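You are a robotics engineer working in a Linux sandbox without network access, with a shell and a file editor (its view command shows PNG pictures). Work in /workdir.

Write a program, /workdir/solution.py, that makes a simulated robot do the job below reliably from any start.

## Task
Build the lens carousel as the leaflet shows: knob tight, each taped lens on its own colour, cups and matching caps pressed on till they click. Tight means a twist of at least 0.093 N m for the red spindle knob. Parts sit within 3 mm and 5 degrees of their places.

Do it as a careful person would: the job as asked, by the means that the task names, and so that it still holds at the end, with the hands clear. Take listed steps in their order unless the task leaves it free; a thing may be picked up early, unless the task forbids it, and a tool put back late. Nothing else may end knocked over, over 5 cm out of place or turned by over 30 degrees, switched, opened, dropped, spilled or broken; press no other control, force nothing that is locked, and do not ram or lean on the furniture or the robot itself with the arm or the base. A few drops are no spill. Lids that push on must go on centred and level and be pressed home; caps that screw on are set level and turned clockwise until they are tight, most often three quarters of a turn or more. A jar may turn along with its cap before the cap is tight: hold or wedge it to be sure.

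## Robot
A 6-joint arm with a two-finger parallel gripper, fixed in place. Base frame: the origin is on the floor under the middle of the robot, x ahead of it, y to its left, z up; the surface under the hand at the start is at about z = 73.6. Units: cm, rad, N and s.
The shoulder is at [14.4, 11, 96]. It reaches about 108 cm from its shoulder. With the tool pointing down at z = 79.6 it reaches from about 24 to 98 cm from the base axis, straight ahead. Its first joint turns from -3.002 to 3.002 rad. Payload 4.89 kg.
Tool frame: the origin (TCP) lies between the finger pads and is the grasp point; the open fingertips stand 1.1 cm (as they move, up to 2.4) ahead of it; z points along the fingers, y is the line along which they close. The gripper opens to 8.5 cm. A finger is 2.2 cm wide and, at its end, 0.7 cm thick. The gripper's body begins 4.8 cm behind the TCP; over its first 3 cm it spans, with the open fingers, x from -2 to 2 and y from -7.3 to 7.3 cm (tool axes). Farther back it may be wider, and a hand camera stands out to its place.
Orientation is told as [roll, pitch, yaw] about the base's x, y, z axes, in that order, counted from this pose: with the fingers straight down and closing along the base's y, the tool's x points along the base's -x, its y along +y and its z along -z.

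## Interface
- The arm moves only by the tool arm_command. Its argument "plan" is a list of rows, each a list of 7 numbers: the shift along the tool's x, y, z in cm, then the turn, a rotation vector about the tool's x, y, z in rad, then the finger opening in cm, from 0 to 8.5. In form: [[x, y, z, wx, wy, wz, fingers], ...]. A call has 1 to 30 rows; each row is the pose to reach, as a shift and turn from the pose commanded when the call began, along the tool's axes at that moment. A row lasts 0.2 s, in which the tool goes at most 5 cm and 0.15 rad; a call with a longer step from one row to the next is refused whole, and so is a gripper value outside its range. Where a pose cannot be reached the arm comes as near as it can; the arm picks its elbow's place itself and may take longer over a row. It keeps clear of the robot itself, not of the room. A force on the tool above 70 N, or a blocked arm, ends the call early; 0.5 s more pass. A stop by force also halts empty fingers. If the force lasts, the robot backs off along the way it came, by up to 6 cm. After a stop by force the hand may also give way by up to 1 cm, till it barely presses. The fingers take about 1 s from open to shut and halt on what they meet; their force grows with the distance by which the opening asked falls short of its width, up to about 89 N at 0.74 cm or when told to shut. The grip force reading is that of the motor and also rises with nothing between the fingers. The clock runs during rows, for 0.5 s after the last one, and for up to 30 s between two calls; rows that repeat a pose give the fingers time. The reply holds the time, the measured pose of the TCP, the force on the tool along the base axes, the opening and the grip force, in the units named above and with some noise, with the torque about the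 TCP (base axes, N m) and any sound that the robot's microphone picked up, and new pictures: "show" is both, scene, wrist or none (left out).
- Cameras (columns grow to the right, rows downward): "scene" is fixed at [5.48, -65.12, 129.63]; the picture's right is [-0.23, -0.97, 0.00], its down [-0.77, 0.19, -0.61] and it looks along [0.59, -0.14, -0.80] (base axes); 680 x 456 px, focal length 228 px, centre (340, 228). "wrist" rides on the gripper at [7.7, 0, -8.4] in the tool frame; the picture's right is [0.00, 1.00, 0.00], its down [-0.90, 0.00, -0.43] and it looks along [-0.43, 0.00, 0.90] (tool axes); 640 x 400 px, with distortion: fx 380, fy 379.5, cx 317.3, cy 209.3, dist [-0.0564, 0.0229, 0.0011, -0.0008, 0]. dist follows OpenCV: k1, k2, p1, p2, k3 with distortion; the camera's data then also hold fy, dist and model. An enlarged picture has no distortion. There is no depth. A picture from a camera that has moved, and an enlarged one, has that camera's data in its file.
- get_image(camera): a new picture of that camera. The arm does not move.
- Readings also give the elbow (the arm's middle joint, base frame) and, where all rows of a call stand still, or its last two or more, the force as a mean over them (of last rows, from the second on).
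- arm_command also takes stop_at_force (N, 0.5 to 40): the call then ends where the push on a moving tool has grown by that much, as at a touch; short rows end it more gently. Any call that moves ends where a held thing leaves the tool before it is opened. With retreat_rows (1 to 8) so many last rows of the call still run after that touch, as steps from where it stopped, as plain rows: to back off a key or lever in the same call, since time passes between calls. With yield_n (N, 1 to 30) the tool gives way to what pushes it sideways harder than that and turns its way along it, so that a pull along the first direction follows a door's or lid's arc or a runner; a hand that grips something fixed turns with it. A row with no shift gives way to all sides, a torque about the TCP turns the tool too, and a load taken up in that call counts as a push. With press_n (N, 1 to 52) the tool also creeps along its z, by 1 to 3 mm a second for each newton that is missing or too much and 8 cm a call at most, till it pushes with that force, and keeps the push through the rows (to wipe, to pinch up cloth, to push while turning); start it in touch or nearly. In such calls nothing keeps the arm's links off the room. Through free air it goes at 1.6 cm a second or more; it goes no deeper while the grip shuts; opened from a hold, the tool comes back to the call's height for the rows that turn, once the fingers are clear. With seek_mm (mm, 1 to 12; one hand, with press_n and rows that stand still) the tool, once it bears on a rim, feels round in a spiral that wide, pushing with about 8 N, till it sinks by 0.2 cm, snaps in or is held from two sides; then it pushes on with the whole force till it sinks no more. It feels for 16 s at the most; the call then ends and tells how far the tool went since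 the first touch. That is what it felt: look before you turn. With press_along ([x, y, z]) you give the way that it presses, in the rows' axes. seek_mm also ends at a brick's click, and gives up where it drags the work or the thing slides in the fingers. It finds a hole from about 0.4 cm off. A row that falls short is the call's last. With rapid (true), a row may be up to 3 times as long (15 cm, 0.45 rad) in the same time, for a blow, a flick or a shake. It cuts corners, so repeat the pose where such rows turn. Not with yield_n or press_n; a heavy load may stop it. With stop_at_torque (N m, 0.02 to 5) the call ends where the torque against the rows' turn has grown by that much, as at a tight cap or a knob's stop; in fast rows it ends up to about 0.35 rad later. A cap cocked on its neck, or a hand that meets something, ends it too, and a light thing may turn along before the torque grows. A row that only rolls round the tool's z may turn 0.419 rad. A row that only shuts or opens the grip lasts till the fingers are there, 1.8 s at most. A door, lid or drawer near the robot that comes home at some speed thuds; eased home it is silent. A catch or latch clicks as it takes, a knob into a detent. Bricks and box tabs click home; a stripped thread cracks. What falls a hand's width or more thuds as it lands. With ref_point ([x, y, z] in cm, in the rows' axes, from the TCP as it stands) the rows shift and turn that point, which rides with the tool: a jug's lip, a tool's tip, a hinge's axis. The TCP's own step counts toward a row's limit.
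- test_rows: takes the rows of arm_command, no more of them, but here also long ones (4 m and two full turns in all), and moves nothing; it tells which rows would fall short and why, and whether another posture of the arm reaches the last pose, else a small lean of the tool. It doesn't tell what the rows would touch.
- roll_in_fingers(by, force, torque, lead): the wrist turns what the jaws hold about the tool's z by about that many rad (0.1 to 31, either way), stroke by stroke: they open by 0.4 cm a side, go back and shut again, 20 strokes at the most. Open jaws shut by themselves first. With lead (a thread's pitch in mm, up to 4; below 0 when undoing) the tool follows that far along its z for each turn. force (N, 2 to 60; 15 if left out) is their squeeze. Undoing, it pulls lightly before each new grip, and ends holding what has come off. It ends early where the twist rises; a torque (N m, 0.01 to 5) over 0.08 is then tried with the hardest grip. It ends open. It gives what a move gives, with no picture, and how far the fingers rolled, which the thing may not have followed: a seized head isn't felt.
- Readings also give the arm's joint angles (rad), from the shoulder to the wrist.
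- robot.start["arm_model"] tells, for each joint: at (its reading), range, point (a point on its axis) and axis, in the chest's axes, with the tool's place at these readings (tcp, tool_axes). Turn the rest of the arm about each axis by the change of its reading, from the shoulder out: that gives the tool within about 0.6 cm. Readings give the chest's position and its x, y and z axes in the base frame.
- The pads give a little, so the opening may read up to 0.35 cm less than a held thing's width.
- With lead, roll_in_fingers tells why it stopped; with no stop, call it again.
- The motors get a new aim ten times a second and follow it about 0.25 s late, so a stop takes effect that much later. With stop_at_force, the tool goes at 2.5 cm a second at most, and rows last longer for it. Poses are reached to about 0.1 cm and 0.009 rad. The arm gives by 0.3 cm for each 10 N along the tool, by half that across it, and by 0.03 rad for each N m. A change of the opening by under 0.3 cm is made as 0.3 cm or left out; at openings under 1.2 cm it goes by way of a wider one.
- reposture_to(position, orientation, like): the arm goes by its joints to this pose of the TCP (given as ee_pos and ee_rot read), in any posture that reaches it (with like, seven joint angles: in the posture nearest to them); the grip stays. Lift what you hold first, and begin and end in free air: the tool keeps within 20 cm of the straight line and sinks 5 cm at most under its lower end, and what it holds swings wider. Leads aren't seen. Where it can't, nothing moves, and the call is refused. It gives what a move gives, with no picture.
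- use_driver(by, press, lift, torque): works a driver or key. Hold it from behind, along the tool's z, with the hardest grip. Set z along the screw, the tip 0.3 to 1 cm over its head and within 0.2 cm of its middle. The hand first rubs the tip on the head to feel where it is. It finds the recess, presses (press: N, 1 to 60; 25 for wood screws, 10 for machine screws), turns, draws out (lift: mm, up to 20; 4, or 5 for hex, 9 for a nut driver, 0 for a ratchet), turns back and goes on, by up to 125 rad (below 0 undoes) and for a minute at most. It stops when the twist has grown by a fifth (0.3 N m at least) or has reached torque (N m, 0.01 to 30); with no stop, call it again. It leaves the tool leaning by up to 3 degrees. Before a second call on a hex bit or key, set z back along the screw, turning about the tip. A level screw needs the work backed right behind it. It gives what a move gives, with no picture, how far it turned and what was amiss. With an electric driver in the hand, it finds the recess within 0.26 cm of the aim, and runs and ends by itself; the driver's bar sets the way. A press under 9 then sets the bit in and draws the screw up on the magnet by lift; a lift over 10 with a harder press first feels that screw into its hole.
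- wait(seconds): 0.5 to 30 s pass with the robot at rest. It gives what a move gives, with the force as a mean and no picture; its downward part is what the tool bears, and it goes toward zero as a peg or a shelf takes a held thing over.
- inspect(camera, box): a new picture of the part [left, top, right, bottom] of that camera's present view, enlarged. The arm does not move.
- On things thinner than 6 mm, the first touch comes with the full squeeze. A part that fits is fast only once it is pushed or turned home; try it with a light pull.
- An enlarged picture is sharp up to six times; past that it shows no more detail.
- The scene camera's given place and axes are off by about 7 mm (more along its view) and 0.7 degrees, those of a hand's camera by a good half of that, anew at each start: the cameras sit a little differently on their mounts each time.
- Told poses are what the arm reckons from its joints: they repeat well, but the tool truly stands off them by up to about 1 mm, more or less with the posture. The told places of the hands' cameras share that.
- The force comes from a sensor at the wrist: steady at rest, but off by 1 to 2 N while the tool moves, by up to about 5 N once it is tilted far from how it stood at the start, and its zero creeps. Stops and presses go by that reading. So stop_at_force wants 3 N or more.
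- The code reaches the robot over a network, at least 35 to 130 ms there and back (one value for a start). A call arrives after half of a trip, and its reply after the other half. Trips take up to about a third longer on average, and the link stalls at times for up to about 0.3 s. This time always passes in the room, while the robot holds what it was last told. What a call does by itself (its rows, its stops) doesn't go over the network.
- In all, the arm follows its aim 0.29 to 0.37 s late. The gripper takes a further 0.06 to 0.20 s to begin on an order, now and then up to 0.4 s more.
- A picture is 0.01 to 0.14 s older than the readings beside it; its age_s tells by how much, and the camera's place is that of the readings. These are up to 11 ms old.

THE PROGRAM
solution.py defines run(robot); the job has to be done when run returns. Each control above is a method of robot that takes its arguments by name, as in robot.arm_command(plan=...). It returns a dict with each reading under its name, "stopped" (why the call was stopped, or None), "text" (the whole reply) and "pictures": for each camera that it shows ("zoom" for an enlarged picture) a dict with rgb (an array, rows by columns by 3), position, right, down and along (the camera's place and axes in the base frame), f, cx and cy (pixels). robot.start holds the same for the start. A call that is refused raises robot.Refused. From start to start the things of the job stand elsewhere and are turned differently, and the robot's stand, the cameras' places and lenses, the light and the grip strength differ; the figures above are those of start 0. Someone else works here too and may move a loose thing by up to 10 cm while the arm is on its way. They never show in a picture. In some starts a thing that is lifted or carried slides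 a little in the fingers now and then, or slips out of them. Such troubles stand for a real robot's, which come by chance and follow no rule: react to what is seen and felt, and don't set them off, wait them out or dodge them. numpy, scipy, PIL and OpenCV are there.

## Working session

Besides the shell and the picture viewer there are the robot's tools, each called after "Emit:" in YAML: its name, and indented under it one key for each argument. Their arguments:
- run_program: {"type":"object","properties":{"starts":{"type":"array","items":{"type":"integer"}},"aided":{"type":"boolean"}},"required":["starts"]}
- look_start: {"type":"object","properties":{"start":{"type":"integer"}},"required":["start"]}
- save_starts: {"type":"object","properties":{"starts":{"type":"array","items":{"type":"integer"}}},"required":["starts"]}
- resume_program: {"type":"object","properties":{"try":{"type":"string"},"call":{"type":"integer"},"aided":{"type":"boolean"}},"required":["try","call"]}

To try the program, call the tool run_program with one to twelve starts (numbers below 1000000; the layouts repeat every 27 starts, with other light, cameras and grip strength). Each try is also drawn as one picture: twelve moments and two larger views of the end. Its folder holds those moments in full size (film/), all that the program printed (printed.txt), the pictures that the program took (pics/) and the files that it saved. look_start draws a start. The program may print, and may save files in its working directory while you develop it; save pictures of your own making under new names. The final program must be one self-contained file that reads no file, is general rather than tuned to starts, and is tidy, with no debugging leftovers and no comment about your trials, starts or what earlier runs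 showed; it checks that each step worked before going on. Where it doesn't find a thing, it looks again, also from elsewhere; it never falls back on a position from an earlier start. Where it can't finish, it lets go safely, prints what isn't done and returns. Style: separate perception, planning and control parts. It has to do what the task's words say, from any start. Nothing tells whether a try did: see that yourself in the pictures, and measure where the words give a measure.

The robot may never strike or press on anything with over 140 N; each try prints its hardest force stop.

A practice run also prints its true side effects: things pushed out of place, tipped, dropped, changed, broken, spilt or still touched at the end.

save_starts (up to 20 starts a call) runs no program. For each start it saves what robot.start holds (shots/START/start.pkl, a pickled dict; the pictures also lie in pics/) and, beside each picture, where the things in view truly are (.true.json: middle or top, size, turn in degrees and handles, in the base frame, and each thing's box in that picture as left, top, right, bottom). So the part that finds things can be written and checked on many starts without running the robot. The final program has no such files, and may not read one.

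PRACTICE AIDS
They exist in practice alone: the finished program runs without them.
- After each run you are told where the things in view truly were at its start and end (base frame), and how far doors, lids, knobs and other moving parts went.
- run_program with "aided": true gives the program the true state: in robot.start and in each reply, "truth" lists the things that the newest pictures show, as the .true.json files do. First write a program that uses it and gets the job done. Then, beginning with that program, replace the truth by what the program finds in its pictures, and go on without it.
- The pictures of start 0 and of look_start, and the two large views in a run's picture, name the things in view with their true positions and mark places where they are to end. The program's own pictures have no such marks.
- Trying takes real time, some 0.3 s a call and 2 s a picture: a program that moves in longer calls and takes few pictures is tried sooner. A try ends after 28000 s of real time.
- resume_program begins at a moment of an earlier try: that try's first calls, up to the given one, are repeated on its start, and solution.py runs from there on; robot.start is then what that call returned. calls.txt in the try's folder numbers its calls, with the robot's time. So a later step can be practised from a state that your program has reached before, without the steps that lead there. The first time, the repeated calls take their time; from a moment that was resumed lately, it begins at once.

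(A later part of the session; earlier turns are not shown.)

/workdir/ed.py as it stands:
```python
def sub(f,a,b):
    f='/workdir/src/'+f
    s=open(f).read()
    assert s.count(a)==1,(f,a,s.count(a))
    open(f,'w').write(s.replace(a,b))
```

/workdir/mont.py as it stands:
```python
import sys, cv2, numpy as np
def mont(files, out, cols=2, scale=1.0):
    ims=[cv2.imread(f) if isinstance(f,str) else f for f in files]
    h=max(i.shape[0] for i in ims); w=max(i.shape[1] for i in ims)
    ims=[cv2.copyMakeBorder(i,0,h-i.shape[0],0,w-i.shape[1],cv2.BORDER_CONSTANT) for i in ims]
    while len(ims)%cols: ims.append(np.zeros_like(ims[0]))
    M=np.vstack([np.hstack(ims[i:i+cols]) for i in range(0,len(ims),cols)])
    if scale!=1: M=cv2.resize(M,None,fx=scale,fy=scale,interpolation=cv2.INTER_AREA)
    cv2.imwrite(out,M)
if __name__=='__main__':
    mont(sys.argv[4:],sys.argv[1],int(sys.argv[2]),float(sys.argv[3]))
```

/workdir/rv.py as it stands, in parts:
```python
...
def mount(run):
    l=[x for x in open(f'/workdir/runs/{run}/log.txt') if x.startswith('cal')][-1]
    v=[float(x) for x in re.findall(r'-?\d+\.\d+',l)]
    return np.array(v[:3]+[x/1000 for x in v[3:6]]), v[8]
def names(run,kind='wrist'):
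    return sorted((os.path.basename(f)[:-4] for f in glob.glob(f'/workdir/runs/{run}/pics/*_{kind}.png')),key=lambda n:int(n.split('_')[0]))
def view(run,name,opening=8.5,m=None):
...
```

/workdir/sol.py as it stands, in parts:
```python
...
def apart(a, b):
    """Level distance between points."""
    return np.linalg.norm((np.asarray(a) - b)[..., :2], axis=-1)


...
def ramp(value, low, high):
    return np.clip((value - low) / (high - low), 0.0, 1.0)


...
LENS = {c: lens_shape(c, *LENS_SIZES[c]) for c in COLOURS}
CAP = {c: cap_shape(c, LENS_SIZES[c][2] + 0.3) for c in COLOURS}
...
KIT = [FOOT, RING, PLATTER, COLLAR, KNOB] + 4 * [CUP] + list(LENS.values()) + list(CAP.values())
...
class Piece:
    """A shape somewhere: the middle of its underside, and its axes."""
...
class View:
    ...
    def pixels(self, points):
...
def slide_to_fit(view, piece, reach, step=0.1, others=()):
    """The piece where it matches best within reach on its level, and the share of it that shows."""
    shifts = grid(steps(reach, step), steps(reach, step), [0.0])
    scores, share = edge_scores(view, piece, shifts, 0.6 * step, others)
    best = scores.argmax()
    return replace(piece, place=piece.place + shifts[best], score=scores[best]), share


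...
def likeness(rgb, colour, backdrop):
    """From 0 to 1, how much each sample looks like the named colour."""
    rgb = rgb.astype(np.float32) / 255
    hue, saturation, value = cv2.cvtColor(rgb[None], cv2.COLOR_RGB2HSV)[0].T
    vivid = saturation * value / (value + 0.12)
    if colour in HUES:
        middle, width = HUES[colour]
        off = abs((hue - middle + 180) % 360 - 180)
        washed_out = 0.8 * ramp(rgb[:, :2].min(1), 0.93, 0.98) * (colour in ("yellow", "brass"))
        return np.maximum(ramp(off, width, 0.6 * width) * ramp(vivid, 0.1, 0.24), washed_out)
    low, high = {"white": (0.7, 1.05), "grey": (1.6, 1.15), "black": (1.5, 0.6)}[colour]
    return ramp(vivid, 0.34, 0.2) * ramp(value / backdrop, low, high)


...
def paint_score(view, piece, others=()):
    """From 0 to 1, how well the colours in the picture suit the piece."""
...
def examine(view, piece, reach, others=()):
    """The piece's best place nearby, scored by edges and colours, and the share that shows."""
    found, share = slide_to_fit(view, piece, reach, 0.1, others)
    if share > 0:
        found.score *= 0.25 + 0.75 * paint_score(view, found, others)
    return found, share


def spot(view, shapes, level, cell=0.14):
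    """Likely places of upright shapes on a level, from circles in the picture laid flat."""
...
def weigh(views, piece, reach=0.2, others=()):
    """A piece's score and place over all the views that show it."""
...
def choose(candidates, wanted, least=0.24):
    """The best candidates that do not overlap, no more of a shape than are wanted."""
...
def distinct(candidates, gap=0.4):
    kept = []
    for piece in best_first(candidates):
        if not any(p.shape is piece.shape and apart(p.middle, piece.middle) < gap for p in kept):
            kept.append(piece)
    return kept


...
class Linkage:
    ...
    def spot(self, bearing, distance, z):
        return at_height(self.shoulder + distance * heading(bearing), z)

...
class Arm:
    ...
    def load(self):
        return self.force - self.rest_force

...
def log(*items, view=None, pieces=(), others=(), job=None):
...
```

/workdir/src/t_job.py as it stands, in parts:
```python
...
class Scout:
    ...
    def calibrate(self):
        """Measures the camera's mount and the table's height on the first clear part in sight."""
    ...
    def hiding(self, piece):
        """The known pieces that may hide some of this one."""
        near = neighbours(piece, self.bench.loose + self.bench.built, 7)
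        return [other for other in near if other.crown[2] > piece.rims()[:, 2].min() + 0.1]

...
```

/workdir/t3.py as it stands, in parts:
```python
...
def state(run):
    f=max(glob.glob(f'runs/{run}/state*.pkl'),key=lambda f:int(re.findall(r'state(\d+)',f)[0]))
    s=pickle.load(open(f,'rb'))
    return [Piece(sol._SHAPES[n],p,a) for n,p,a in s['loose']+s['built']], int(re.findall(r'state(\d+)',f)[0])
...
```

View /workdir/runs/046_start66/film.png

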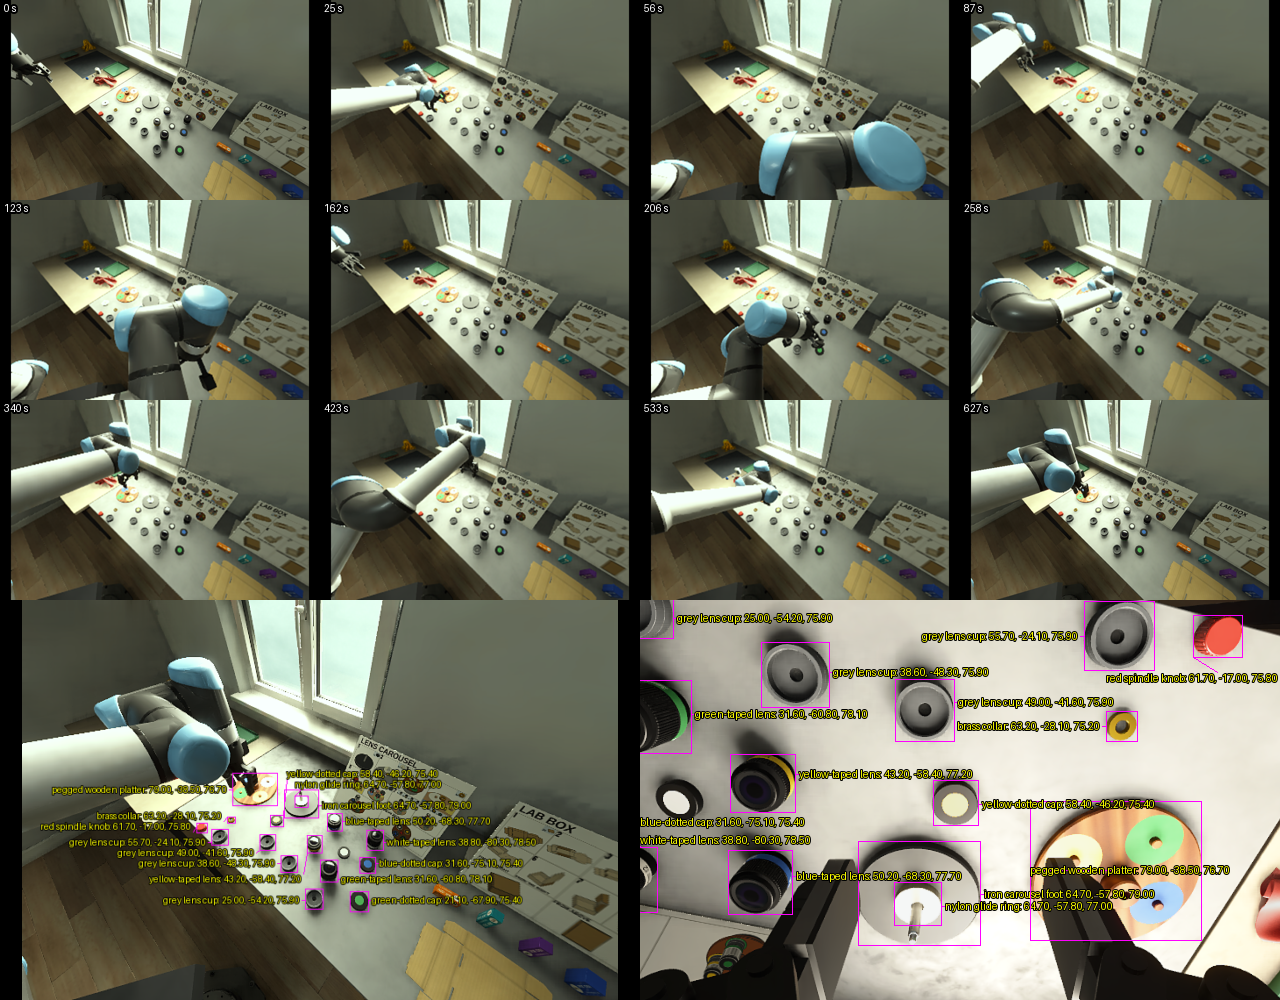

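```bash
cd /workdir && cat src/c_view.py | sed -n 1,222p; cat rv.py; P=runs/046_start66/pics; python3 mont.py tmp/m.png 4 0.5 $P/190_zoom.png $P/198_zoom.png $P/210_zoom.png $P/212_zoom.png $P/214_zoom.png $P/220_zoom.png $P/223_zoom.png $P/246_zoom.png $P/315_zoom.png $P/318_zoom.png $P/325_zoom.png $P/333_zoom.png
```

```text
# --------------------------------------------------------------------------------------------
# Perception
# --------------------------------------------------------------------------------------------

class View:
    """A picture of the wrist camera. mount corrects the camera's told place and turn."""

    def __init__(self, picture, tcp, axes, opening, mount):
        self.rgb = np.ascontiguousarray(picture["rgb"], np.uint8)
        self.size = np.array(self.rgb.shape[1::-1])
        self.focal = np.array([picture["f"], picture.get("fy", picture["f"])], float)
        self.centre = np.array([picture["cx"], picture["cy"]], float) - 0.5
        self.distortion = picture.get("dist")
        self.told_eye = np.array(picture["position"], float)
        left, _, right = np.linalg.svd([picture["right"], picture["down"], picture["along"]])
        self.told_axes = left @ right
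        self.tcp, self.tool = tcp, axes
        self.correct(mount)
        self.tones = np.sqrt(self.rgb.astype(np.float32) / 255 + 0.02)
        self.fields = {}
        self.covered = np.zeros(self.rgb.shape[:2], np.uint8)
        for side in (-1, 1):
            cuts = tcp + finger_sections(opening, side) @ axes.T
            for near, far in zip(cuts, cuts[1:]):
                self.cover(np.vstack([near, far]))

    def correct(self, mount):
        self.eye = self.told_eye + mount[:3] @ self.told_axes
        self.axes = turn(mount[3:]) @ self.told_axes

    def cover(self, points):
        """Marks the patch that a convex thing with these corners covers."""
        hull = cv2.convexHull(np.clip(self.pixels(points), -2e4, 2e4).astype(np.int32))
        cv2.fillConvexPoly(self.covered, hull, 1)
        cv2.polylines(self.covered, [hull], True, 1, int(0.03 * self.focal[0]))

    def blot(self, points, reach):
        """Marks what lies within reach of these points as covered."""
        for point, (x, y) in zip(points, self.pixels(points)):
            radius = math.ceil(reach * self.scale(point))
            cv2.circle(self.covered, (round(x), round(y)), radius, 1, -1)

    def pixels(self, points):
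        local = (points - self.eye) @ self.axes.T
        flat = np.clip(local[..., :2] / np.maximum(local[..., 2:], 0.5), -3, 3)
        if self.distortion is not None:
            k1, k2, p1, p2, k3 = self.distortion
            x, y = flat[..., 0], flat[..., 1]
            r2 = np.minimum(x * x + y * y, 1.5)
            gain = 1 + r2 * (k1 + r2 * (k2 + r2 * k3))
            flat = np.stack([x * gain + 2 * p1 * x * y + p2 * (r2 + 2 * x * x),
                             y * gain + 2 * p2 * x * y + p1 * (r2 + 2 * y * y)], -1)
        return self.centre + self.focal * flat

    def rays(self, pixels):
        flat = ((np.asarray(pixels, float) - self.centre) / self.focal).reshape(-1, 1, 2)
        if self.distortion is not None:
            flat = cv2.undistortPoints(flat, np.eye(3), np.array(self.distortion, float))
        rays = np.column_stack([flat[:, 0], np.ones(len(flat))]) @ self.axes
        return rays / np.linalg.norm(rays, axis=1, keepdims=True)

    def scale(self, point):
        """Pixels per cm at a point."""
        return self.focal[0] / max((point - self.eye) @ self.axes[2], 0.5)

    def shows(self, pixels):
        inside = ((pixels > 2) & (pixels < self.size - 3)).all(-1)
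        index = np.clip(pixels, 0, self.size - 1).astype(int)
        return inside & (self.covered[index[..., 1], index[..., 0]] == 0)

    def field(self, blur):
        blur = max(1.0, round(blur))
        if blur not in self.fields:
            self.fields[blur] = edge_field(self.tones, blur)
        return self.fields[blur]


def sample(image, pixels):
    """Values of an image at a table of pixels."""
    return cv2.remap(image, pixels.astype(np.float32), None, cv2.INTER_LINEAR,
                     borderMode=cv2.BORDER_REPLICATE)


def edge_field(tones, blur, valid=None):
    """Edge normals as vectors of twice their angle, near unit length where the edge is clear."""
    smooth = cv2.GaussianBlur(tones, (0, 0), blur)
    gx, gy = (cv2.Sobel(smooth, cv2.CV_32F, *order, scale=1 / 8) for order in ((1, 0), (0, 1)))
    xx, yy, xy = (np.einsum("ijk,ijk->ij", a, b) for a, b in ((gx, gx), (gy, gy), (gx, gy)))
    power = xx + yy
    grain = np.median((power if valid is None else power[valid]).ravel()[::7])
    floor = 2 * grain + (0.006 / blur) ** 2 + 0.35 * cv2.GaussianBlur(power, (0, 0), 3 * blur)
    return np.dstack([xx - yy, 2 * xy]) / (power + floor)[..., None]


def visible_outline(view, piece, others=(), spacing=0.3):
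    """The piece's edges that show in the view, in its own frame, and their share of all."""
    points, ways = piece.shape.outline(piece.to_own(view.eye), spacing)
    seen = unhidden(view, piece.to_base(points), others)
    return points[seen], ways[seen], seen.mean()


def unhidden(view, points, others):
    seen = view.shows(view.pixels(points))
    for other in others:
        seen &= ~other.shape.hides(other.to_own(points), other.to_own(view.eye))
    return seen


def edge_normals(view, points, ways):
    along = view.pixels(points + 0.02 * ways) - view.pixels(points)
    along /= np.linalg.norm(along, axis=-1, keepdims=True) + 1e-12
    return np.stack([along[..., 1], -along[..., 0]], -1)


def edge_scores(view, piece, shifts, detail, others=()):
    """How well the picture's edges match the piece's, for each shift of it; and the share seen."""
    points, ways, share = visible_outline(view, piece, others, 0.4)
    if len(points) < 12:
        return np.zeros(len(shifts)), 0.0
    points = piece.to_base(points)
    nx, ny = edge_normals(view, points, ways @ piece.axes.T).T
    edges = view.field(detail * view.scale(piece.middle))
    found = sample(edges, view.pixels(points + shifts[:, None]))
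    return (found[..., 0] * (nx * nx - ny * ny) + found[..., 1] * 2 * nx * ny).mean(1), share


def slide_to_fit(view, piece, reach, step=0.1, others=()):
    """The piece where it matches best within reach on its level, and the share of it that shows."""
    shifts = grid(steps(reach, step), steps(reach, step), [0.0])
    scores, share = edge_scores(view, piece, shifts, 0.6 * step, others)
    best = scores.argmax()
    return replace(piece, place=piece.place + shifts[best], score=scores[best]), share


def nearest_edges(view, piece, reach, others):
    """Pairs outline points with the strongest edge within reach pixels across the outline."""
    points, ways, _ = visible_outline(view, piece, others, 0.15)
    if len(points) == 0:
        return points, np.zeros((0, 2)), np.zeros((0, 2))
    base = piece.to_base(points)
    pixels, normals = view.pixels(base), edge_normals(view, base, ways @ piece.axes.T)
    offsets = steps(reach + 1.5, 0.5)
    strips = pixels[:, None] + normals[:, None] * offsets[:, None]
    beside = (normals[:, ::-1] * [1, -1])[:, None]
    tones = sum(sample(view.tones, strips + k * beside) for k in (-2, -1, 0, 1, 2)) / 5
    slope = np.linalg.norm(tones[:, 4:] + tones[:, 3:-1] - tones[:, 1:-3] - tones[:, :-4], axis=2)
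    peaks = (slope[:, 1:-1] >= slope[:, :-2]) & (slope[:, 1:-1] > slope[:, 2:])
    best, rows = (slope[:, 1:-1] * peaks).argmax(1), np.arange(len(points))
    before, peak, after = (slope[rows, best + k] for k in range(3))
    bend = np.maximum(2 * peak - before - after, 1e-9)
    edges = pixels + normals * (offsets[best + 3] + 0.25 * (after - before) / bend)[:, None]
    weight = np.sqrt(ramp(peak, 0.02, 0.15)) * peaks[rows, best]
    good = weight > 0
    return points[good], edges[good], (normals * weight[:, None])[good]


def adjust(scene, spread, reaches=(4, 2.5, 1.5, 1.5), others=()):
    """Finds the small unknowns that lay outlines on edges.

    scene(unknowns) gives pairs of a view and a piece; spread is each unknown's likely size.
    """
    unknowns = np.zeros(len(spread))
    for reach in reaches:
        matches = [nearest_edges(view, piece, reach, others) for view, piece in scene(unknowns)]

        def misses(trial):
            gaps = [((view.pixels(piece.to_base(points)) - edges) * normals).sum(1)
                    for (view, piece), (points, edges, normals) in zip(scene(trial), matches)]
            gaps = np.concatenate(gaps) * 3 / reach
            return np.concatenate([np.sign(gaps) * np.sqrt(np.log1p(gaps ** 2)), trial / spread])

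        unknowns = least_squares(misses, unknowns, x_scale=spread, max_nfev=12).x
    return unknowns


def pin_down(view, piece, reach, others=()):
    """The exact place, on its level, of a piece that is within reach of where it is thought."""
    rough, _ = slide_to_fit(view, piece, reach, 0.08, others)

    def scene(shift):
        return [(view, rough.shifted([*shift, 0]))]

    exact = scene(adjust(scene, np.array([0.2, 0.2]), others=others))[0][1]
    return slide_to_fit(view, exact, 0, 0.05, others)[0]


def calibrate(views, mark):
    """The camera's mount and a piece's true place from views all round; None if they disagree."""
    mount = np.zeros(6)
    spread = np.repeat([0.5, 0.01, 1.0], 3)

    def unpack(unknowns):
        for view in views:
            view.correct(mount + unknowns[:6])
        return mark.shifted(unknowns[6:])

    def misses(unknowns):
        top = unpack(unknowns).top
        gaps = [(view.pixels(top) - pixel) / scale / 0.05 for view, pixel, scale in sightings]
        return np.concatenate(gaps + [unknowns / spread])

    def scene(unknowns):
        return list(itertools.product(views, [unpack(unknowns)]))

    for reach in (1.6, 0.5):
        sightings = []
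        for view in views:
            found, share = slide_to_fit(view, mark, reach)
            if share > 0.8 and found.score > 0.25:
                sightings.append((view, view.pixels(found.top), view.scale(found.top)))
        change = least_squares(misses, 0 * spread, x_scale=spread, loss="soft_l1").x
        mark, mount = unpack(change), mount + change[:6]
    if len(sightings) < len(views):
        return None
    change = adjust(scene, spread, (2.5, 1.5, 1.5))
    scores = [slide_to_fit(view, piece, 0, 0.05)[0].score for view, piece in scene(change)]
    log("cal", (mount + change[:6])[:3], (mount + change[:6])[3:] * 1000, unpack(change).place, mark.shape.name, scores)
    if min(scores) < 0.3 or np.median(scores) < 0.45:
        return None
    return mount + change[:6], unpack(change).place


"""Loads the pictures of a run as Views."""
import json,glob,re,os,cv2,numpy as np
from sol import *
from dat import draw,SH
CAM=np.array([[0,1,0],[-0.9028,0,-0.4301],[-0.4301,0,0.9028]])
def mount(run):
    l=[x for x in open(f'/workdir/runs/{run}/log.txt') if x.startswith('cal')][-1]
    v=[float(x) for x in re.findall(r'-?\d+\.\d+',l)]
    return np.array(v[:3]+[x/1000 for x in v[3:6]]), v[8]
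def names(run,kind='wrist'):
    return sorted((os.path.basename(f)[:-4] for f in glob.glob(f'/workdir/runs/{run}/pics/*_{kind}.png')),key=lambda n:int(n.split('_')[0]))
def view(run,name,opening=8.5,m=None):
    p=json.load(open(f'/workdir/runs/{run}/pics/{name}.json'))
    p['rgb']=cv2.imread(f'/workdir/runs/{run}/pics/{name}.png')[:,:,::-1].copy()
    q=p
    if 'zoom' in name and 'tool' not in p:
        q=None
    if q is not None:
        A=np.array([p['right'],p['down'],p['along']]).T@CAM
        tcp=np.array(p['position'])-A@[7.7,0,-8.4]
    else:
        A=np.eye(3); tcp=np.array(p['position'])+[500,0,0]
    v=View(p,tcp,A,opening,mount(run)[0] if m is None else m)
    if q is None: v.covered[:]=0
    return v
```

View /workdir/tmp/m.png

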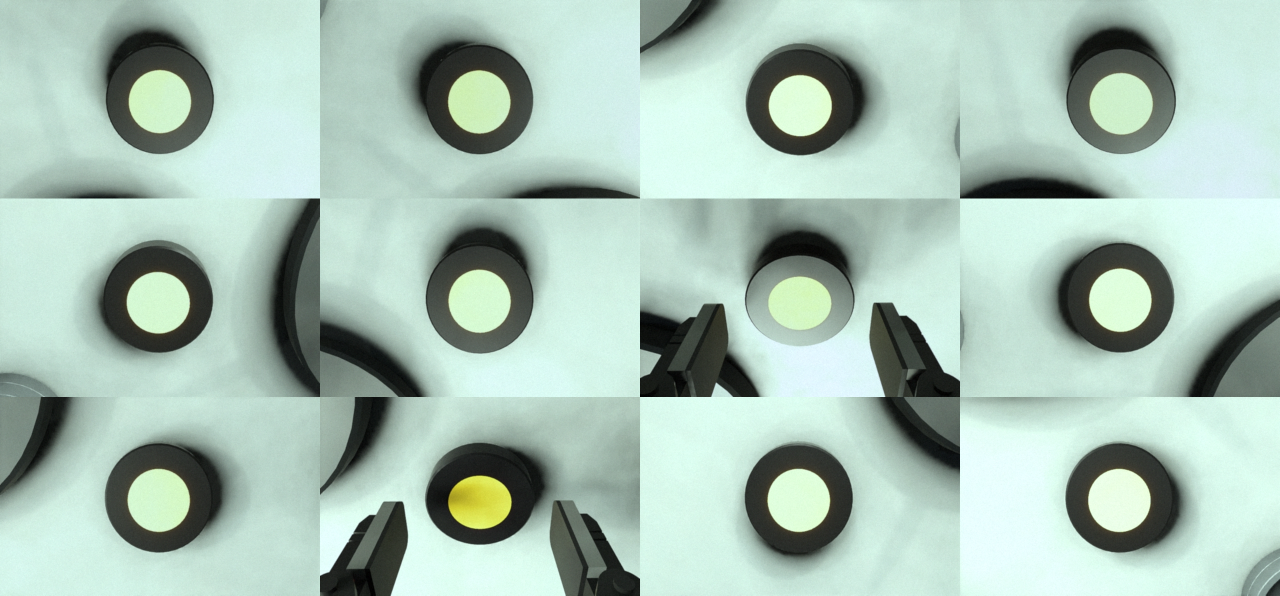

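```bash
cd /workdir && grep -n "likeness\|examine(\|paint_score\|weigh(" src/*.py; sed -n '/^def guess_upright/,/^def may_rest/p' src/g_fallen.py; ls -d runs/*/ | while read d; do [ -f $d/log.txt ] && ls $d/state*.pkl >/dev/null 2>&1 && echo -n "$(basename $d) "; done
```

```text
src/d_detect.py:15:def likeness(rgb, colour, backdrop):
src/d_detect.py:36:def paint_score(view, piece, others=()):
src/d_detect.py:45:            tape = np.sort(likeness(rgb, colour, 0.45 * backdrop))[len(rgb) // 2:]
src/d_detect.py:48:            scores.append(likeness(rgb, colour, backdrop).mean())
src/d_detect.py:52:def examine(view, piece, reach, others=()):
src/d_detect.py:56:        found.score *= 0.25 + 0.75 * paint_score(view, found, others)
src/d_detect.py:84:            piece, share = examine(view, Piece(shape, plane[rows[best], cols[best]]), 0.4)
src/d_detect.py:90:def weigh(views, piece, reach=0.2, others=()):
src/d_detect.py:93:    sightings = [examine(view, piece, reach, others) for view in near]
src/g_fallen.py:89:    guesses = [weigh(views, piece) for piece in guesses if may_rest(piece, table, others)]
src/g_fallen.py:105:            rough[-1].score *= 0.25 + 0.75 * paint_score(view, rough[-1])
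src/g_fallen.py:108:            guesses.append(weigh(views, settle(views, piece, near), 0.0, near))
src/g_fallen.py:116:        paint = np.mean([paint_score(view, piece, others) for view in views])
src/t_job.py:188:            found = choose([weigh(views, piece) for piece in distinct(candidates)], KIT)
src/t_job.py:255:        paint = paint_score(view, found, others)
src/t_job.py:265:        likest = max([piece] + kin, key=lambda other: examine(
def guess_upright(views, lost, table, others):
    """Likely places of a part that has dropped upright on the table, or on what was below it."""
    levels = {table} | {other.place[2] + z - sunk for other in neighbours(lost, others, 0)
                        for z in set(other.shape.section[:, 1]) if z for sunk in (0, 0.6)}
    guesses = [piece for level in {table + 0.5 * round((z - table) / 0.5) for z in levels}
               for view in views[:2] for piece in spot(view, [lost.shape], level)]
    guesses = [weigh(views, piece) for piece in guesses if may_rest(piece, table, others)]
    return distinct([piece for piece in guesses if piece.score > 0.3], 1.0)[:2]


def guess_fallen(views, shape, table, others):
    """Likely poses of a part that may lie any way up; the others are known, and are blotted out."""
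    for view, other in itertools.product(views, others):
        view.blot(other.to_base(visible_outline(view, other, spacing=0.12)[0]), 0.15)
    guesses = []
    for view in views:
        tops = [other.top[2] for other in others if apart(other.place, view.eye) < 25]
        levels = np.arange(table + 1.5, max(tops + [table + 2]) + 1, 3.0)
        rough = []
        for piece in spot_fallen(view, shape, levels):
            sight = (piece.middle - view.eye) / np.linalg.norm(piece.middle - view.eye)
            rough.append(shift_to_fit(views, piece, steps(4.0, 0.2)[:, None] * sight, 0.15))
            rough[-1].score *= 0.25 + 0.75 * paint_score(view, rough[-1])
        for piece in best_first(rough)[:8]:
            near = neighbours(piece, others, 5)
            guesses.append(weigh(views, settle(views, piece, near), 0.0, near))
    guesses = [piece for piece in guesses if piece.score > 0.2 and may_rest(piece, table, others)]
    return distinct(guesses, 1.5)[:3]


def scrutinise(views, guess, table, others):
    """The pose near a guess, any way up, that suits close-ups from several sides best."""
    def scored(piece):
        paint = np.mean([paint_score(view, piece, others) for view in views])
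        edges = shift_to_fit(views, piece, np.zeros((1, 3)), 0.04, others).score
        return replace(piece, score=edges * (0.7 + 0.3 * paint))

    def ranked(pieces, reach, step):
        shifts = grid(*3 * [steps(reach, step)])
        return best_first(shift_to_fit(views, one, shifts, 0.6 * step, others) for one in pieces)

    def refined(piece):
        tilted = [piece.swung(piece.axes[:, :2] @ tilt) for tilt in grid(*2 * [steps(0.1, 0.1)])]
        return scored(settle(views, ranked(tilted, 0.4, 0.1)[0], others))

    def evidence(piece):
        edges = sum(len(visible_outline(view, piece, others)[0]) for view in views)
        return (piece.score - 0.25) * edges

    level = Piece(guess.shape, guess.middle - guess.shape.height / 2 * UP)
    ways_up = [level.swung(tilt * heading(spin)) for tilt in np.linspace(0, math.pi, 13)
               for spin in all_round(1 + int(26 * math.sin(tilt)))]
    best = best_first(refined(piece) for piece in ranked(ways_up, 1.0, 0.17)[:6] + [guess])[0]
    upright = Piece(guess.shape, at_height(best.middle, table))
    on_table = grid(steps(0.7, 0.05), steps(0.7, 0.05), [0.0])
    upright = scored(shift_to_fit(views, upright, on_table, 0.04, others))
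    if upright.score > best.score - 0.04:
        best = upright
    flipped = refined(best.swung(math.pi * best.axes[:, 0]))
    log("  scrutinise", upright.score, [(f.score, evidence(f), f.axes[2, 2]) for f in (best, flipped)])
    return max(best, flipped, key=evidence)


024_start0 025_start12 025_start16 025_start17 025_start18 025_start3 025_start4 025_start6 025_start8 026_start11 026_start13 026_start14 026_start15 026_start19 026_start7 027_start14 027_start15 027_start19 027_start28 027_start29 027_start7 028_start14 028_start28 028_start29 028_start32 028_start36 028_start7 029_start18 029_start37 029_start38 029_start40 030_start27 030_start30 030_start31 030_start33 030_start34 030_start35 030_start39 030_start41 030_start42 030_start43 030_start44 030_start46 031_start1 031_start13 031_start2 031_start5 031_start9 036_start26 039_start21 039_start23 039_start25 040_start23 
```

```bash
cd /workdir && sh build.sh && cp sol.py sol_old.py && PYTHONPATH=. python3 - <<'EOF'
from ed import sub
sub('c_view.py', '''        self.fields = {}
        self.covered''', '''        self.glare = np.maximum(np.percentile(self.rgb[::4, ::4], 99.5, axis=(0, 1)) / 255, 0.8)
        self.fields = {}
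        self.covered''')
sub('d_detect.py', '''def likeness(rgb, colour, backdrop):
    """From 0 to 1, how much each sample looks like the named colour."""''', '''def likeness(view, rgb, colour, backdrop):
    """From 0 to 1, how much each sample looks like the named colour; glare turns yellow white."""''')
sub('d_detect.py', '''        washed_out = 0.8 * ramp(rgb[:, :2].min(1), 0.93, 0.98) * (colour in ("yellow", "brass"))
''', '''        glaring = ramp((rgb / view.glare)[:, :2].min(1), 0.9, 0.95)
        washed_out = 0.8 * glaring * (colour in ("yellow", "brass"))
''')
sub('d_detect.py', 'np.sort(likeness(rgb,', 'np.sort(likeness(view, rgb,')
sub('d_detect.py', 'scores.append(likeness(rgb,', 'scores.append(likeness(view, rgb,')
sub('d_detect.py', '''def examine(view, piece, reach, others=()):''', '''def examine(view, piece, reach, others=(), by_paint=0.75):''')
sub('d_detect.py', '''        found.score *= 0.25 + 0.75 * paint_score(view, found, others)
    return found, share
''', '''        found.score *= 1 - by_paint + by_paint * paint_score(view, found, others)
    return found, share
''')
sub('t_job.py', '''        likest = max([piece] + kin, key=lambda other: examine(
            view, replace(piece, shape=other.shape), 0.6, self.hiding(piece))[0].score)
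''', '''
        def resemblance(other):
            trial = replace(piece, shape=other.shape)
            return examine(view, trial, 0.6, self.hiding(piece), by_paint=0.3)[0].score

        likest = max([piece] + kin, key=resemblance)
''')
EOF
sh build.sh; cat > t_kin.py <<'EOF'
import sys, glob, pickle, os, builtins, numpy as np
import rv, sol, sol_old
from sol import *
print = builtins.print
S = {s.name: s for s in KIT}
def loose(run):
    f = sorted(glob.glob(f'runs/{run}/state*.pkl'), key=lambda f: int(f.split('state')[-1][:-4]))[0]
    return [Piece(S[n], p) for n, p, a in pickle.load(open(f, 'rb'))['loose']]
for run in sys.argv[1:]:
    if run == '046_start66':
        pieces, m = [Piece(CAP['yellow'], np.array([58.4, -46.2, 74.8]))], np.zeros(6)
    else:
        pieces, m = loose(run), None
    rows = []
    for name in rv.names(run, 'zoom'):
        p = rv.json.load(open(f'runs/{run}/pics/{name}.json'))
        eye, along = np.array(p['position']), np.array(p['along'])
        for piece in pieces:
            kind = next((k for k in (LENS, CAP) if piece.shape in k.values()), None)
            d = piece.crown - eye
            if kind is None or np.linalg.norm(d) > 32 or np.linalg.norm(np.cross(d, along)) > 9: continue
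            v = rv.view(run, name, m=m)
            if np.abs(v.pixels(piece.crown) - v.size / 2).max() > 70: continue
            reach = 0.6 if m is None else 1.0
            if slide_to_fit(v, piece, reach)[0].score < 0.4: continue
            r = []
            for w in (0.75, 0.3):
                sc = {s: examine(v, replace(piece, shape=s), reach, (), w)[0].score for s in kind.values()}
                own = sc.pop(piece.shape)
                r += [own, max(sc.values()) / own]
            rows.append((r[3], r[1], r[2], name, piece.shape.name))
    rows.sort(reverse=True)
    print(run, len(rows), 'worst rival ratio w.3 %.2f (w.75 %.2f) own %.2f %s %s' % rows[0], '| w.75 worst %.2f' % max(r[1] for r in rows))
EOF
(python3 t_kin.py 046_start66 039_start21 039_start23 039_start25 036_start26 030_start27 030_start30 030_start31 > tmp/a.txt 2>&1 & python3 t_kin.py 030_start33 030_start34 030_start35 030_start39 030_start41 030_start42 030_start43 030_start44 030_start46 > tmp/b.txt 2>&1; wait); cat tmp/a.txt tmp/b.txt
```

```text
046_start66 32 worst rival ratio w.3 0.81 (w.75 0.94) own 0.41 223_zoom yellow-dotted cap | w.75 worst 0.95
039_start21 16 worst rival ratio w.3 0.75 (w.75 0.75) own 0.50 687_zoom green-taped lens | w.75 worst 0.81
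039_start23 16 worst rival ratio w.3 0.69 (w.75 0.82) own 0.53 592_zoom green-taped lens | w.75 worst 0.82
039_start25 16 worst rival ratio w.3 0.88 (w.75 1.04) own 0.46 636_zoom blue-taped lens | w.75 worst 1.04
036_start26 16 worst rival ratio w.3 0.67 (w.75 0.63) own 0.58 540_zoom yellow-taped lens | w.75 worst 0.77
030_start27 16 worst rival ratio w.3 0.81 (w.75 1.03) own 0.51 578_zoom green-taped lens | w.75 worst 1.03
030_start30 16 worst rival ratio w.3 0.65 (w.75 0.50) own 0.50 557_zoom white-taped lens | w.75 worst 0.59
030_start31 16 worst rival ratio w.3 0.80 (w.75 1.01) own 0.43 558_zoom green-taped lens | w.75 worst 1.01
030_start33 16 worst rival ratio w.3 1.01 (w.75 1.33) own 0.47 602_zoom blue-taped lens | w.75 worst 1.33
030_start34 16 worst rival ratio w.3 0.84 (w.75 0.82) own 0.57 625_zoom blue-taped lens | w.75 worst 0.88
030_start35 16 worst rival ratio w.3 0.70 (w.75 0.74) own 0.51 600_zoom blue-taped lens | w.75 worst 0.74
030_start39 16 worst rival ratio w.3 0.73 (w.75 0.60) own 0.55 549_zoom white-taped lens | w.75 worst 0.60
030_start41 16 worst rival ratio w.3 0.80 (w.75 0.98) own 0.51 544_zoom green-taped lens | w.75 worst 0.98
030_start42 18 worst rival ratio w.3 0.81 (w.75 0.95) own 0.50 545_zoom green-taped lens | w.75 worst 0.95
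030_start43 16 worst rival ratio w.3 0.79 (w.75 1.02) own 0.51 597_zoom green-taped lens | w.75 worst 1.02
030_start44 22 worst rival ratio w.3 0.77 (w.75 0.78) own 0.56 626_zoom blue-taped lens | w.75 worst 0.78
030_start46 16 worst rival ratio w.3 0.69 (w.75 0.79) own 0.56 529_zoom green-taped lens | w.75 worst 0.79
```

```bash
cd /workdir && PYTHONPATH=. python3 - <<'EOF'
from ed import sub
sub('t_job.py', '''            trial = replace(piece, shape=other.shape)
            return examine(view, trial, 0.6, self.hiding(piece), by_paint=0.3)[0].score
''', '''            trial, trust = replace(piece, shape=other.shape), 1.0 if other is piece else 0.92
            return trust * examine(view, trial, 0.6, self.hiding(piece), by_paint=0.3)[0].score
''')
EOF
sh build.sh; cat > t_sur.py <<'EOF'
import sys, glob, pickle, os, builtins, json, re, numpy as np
import rv, sol, sol_old
print = builtins.print
for run in sys.argv[1:]:
    n = int(run.split('start')[1]) % 27
    things = json.load(open(f'shots/{n}/pics/000_scene.true.json'))['things']
    calls = [l.split() for l in open(f'runs/{run}/calls.txt') if l[0].isdigit()]
    zooms = [int(z.split('_')[0]) for z in rv.names(run, 'zoom')]
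    first = next(a for a, b in zip(zooms, zooms[1:]) if b - a > 20)
    ws = [w for w in rv.names(run) if int(w.split('_')[0]) > first]
    if os.path.exists(f'runs/{run}/log.txt'):
        m, z0 = rv.mount(run)
        count = int([l for l in open(f'runs/{run}/log.txt') if l.startswith('survey')][0].split()[1])
    else:
        zs = [rv.view(run, z, m=np.zeros(6)) for z in rv.names(run, 'zoom')[:8]]
        m, p = sol.calibrate(zs, sol.Piece(sol.CUP, np.array([49.0, -41.6, 74.8]))); z0 = p[2]; count = 14
    out = []
    for M in (sol_old, sol):
        rv.View = M.View
        views = [rv.view(run, w, m=m) for w in ws[:count]]
        cand = [p for v in views for p in M.spot(v, dict.fromkeys(M.KIT), z0)]
        found = M.choose([M.weigh(views, p) for p in M.distinct(cand)], M.KIT)
        bad = [t['name'] for t in things if not any(p.shape.name.split()[0] in t['name'] and M.apart(p.place, np.array(t['centre'])) < 0.7 for p in found)]
        low = min(found, key=lambda p: p.score)
        out.append(f"{len(found)} low {low.shape.name[:9]} {low.score:.2f} bad {bad}")
    print(run, ' || '.join(out), flush=True)
EOF
(timeout 550 python3 t_sur.py 046_start66 039_start21 039_start23 039_start25 036_start26 030_start27 030_start30 030_start31 > tmp/a.txt 2>&1 & timeout 550 python3 t_sur.py 030_start33 030_start34 030_start35 030_start39 030_start41 030_start42 030_start43 030_start44 030_start46 > tmp/b.txt 2>&1; wait); cat tmp/a.txt tmp/b.txt
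```

```text
046_start66 17 low yellow-do 0.28 bad [] || 17 low yellow-do 0.40 bad []
039_start21 17 low white-tap 0.44 bad [] || 17 low white-tap 0.44 bad []
039_start23 17 low white-tap 0.50 bad [] || 17 low white-tap 0.50 bad []
039_start25 17 low green-tap 0.42 bad [] || 17 low green-tap 0.42 bad []
036_start26 17 low green-tap 0.40 bad [] || 17 low green-tap 0.40 bad []
030_start27 17 low glide rin 0.47 bad [] || 17 low glide rin 0.47 bad []
030_start30 17 low white-tap 0.46 bad ['iron carousel foot'] || 17 low white-tap 0.46 bad ['iron carousel foot']
030_start31 17 low green-tap 0.47 bad [] || 17 low green-tap 0.47 bad []
030_start33 17 low yellow-ta 0.47 bad [] || 17 low yellow-ta 0.47 bad []
030_start34 17 low glide rin 0.38 bad [] || 17 low glide rin 0.38 bad []
030_start35 17 low green-tap 0.41 bad [] || 17 low green-tap 0.41 bad []
030_start39 17 low white-tap 0.51 bad [] || 17 low white-tap 0.51 bad []
030_start41 17 low green-tap 0.48 bad [] || 17 low green-tap 0.48 bad []
030_start42 17 low yellow-ta 0.42 bad [] || 17 low yellow-ta 0.42 bad []
030_start43 17 low white-tap 0.53 bad [] || 17 low white-tap 0.53 bad []
030_start44 17 low green-tap 0.46 bad [] || 17 low green-tap 0.46 bad []
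030_start46 17 low blue-tape 0.36 bad [] || 17 low blue-tape 0.36 bad []
```

```bash
cd /workdir && python3 final.py && cp solution.py final_v6.py && python3 -c "import solution; print('ok')"
```

```text
2240 lines; over 100: 0 over 110: 0 max 100
[]
ok
```

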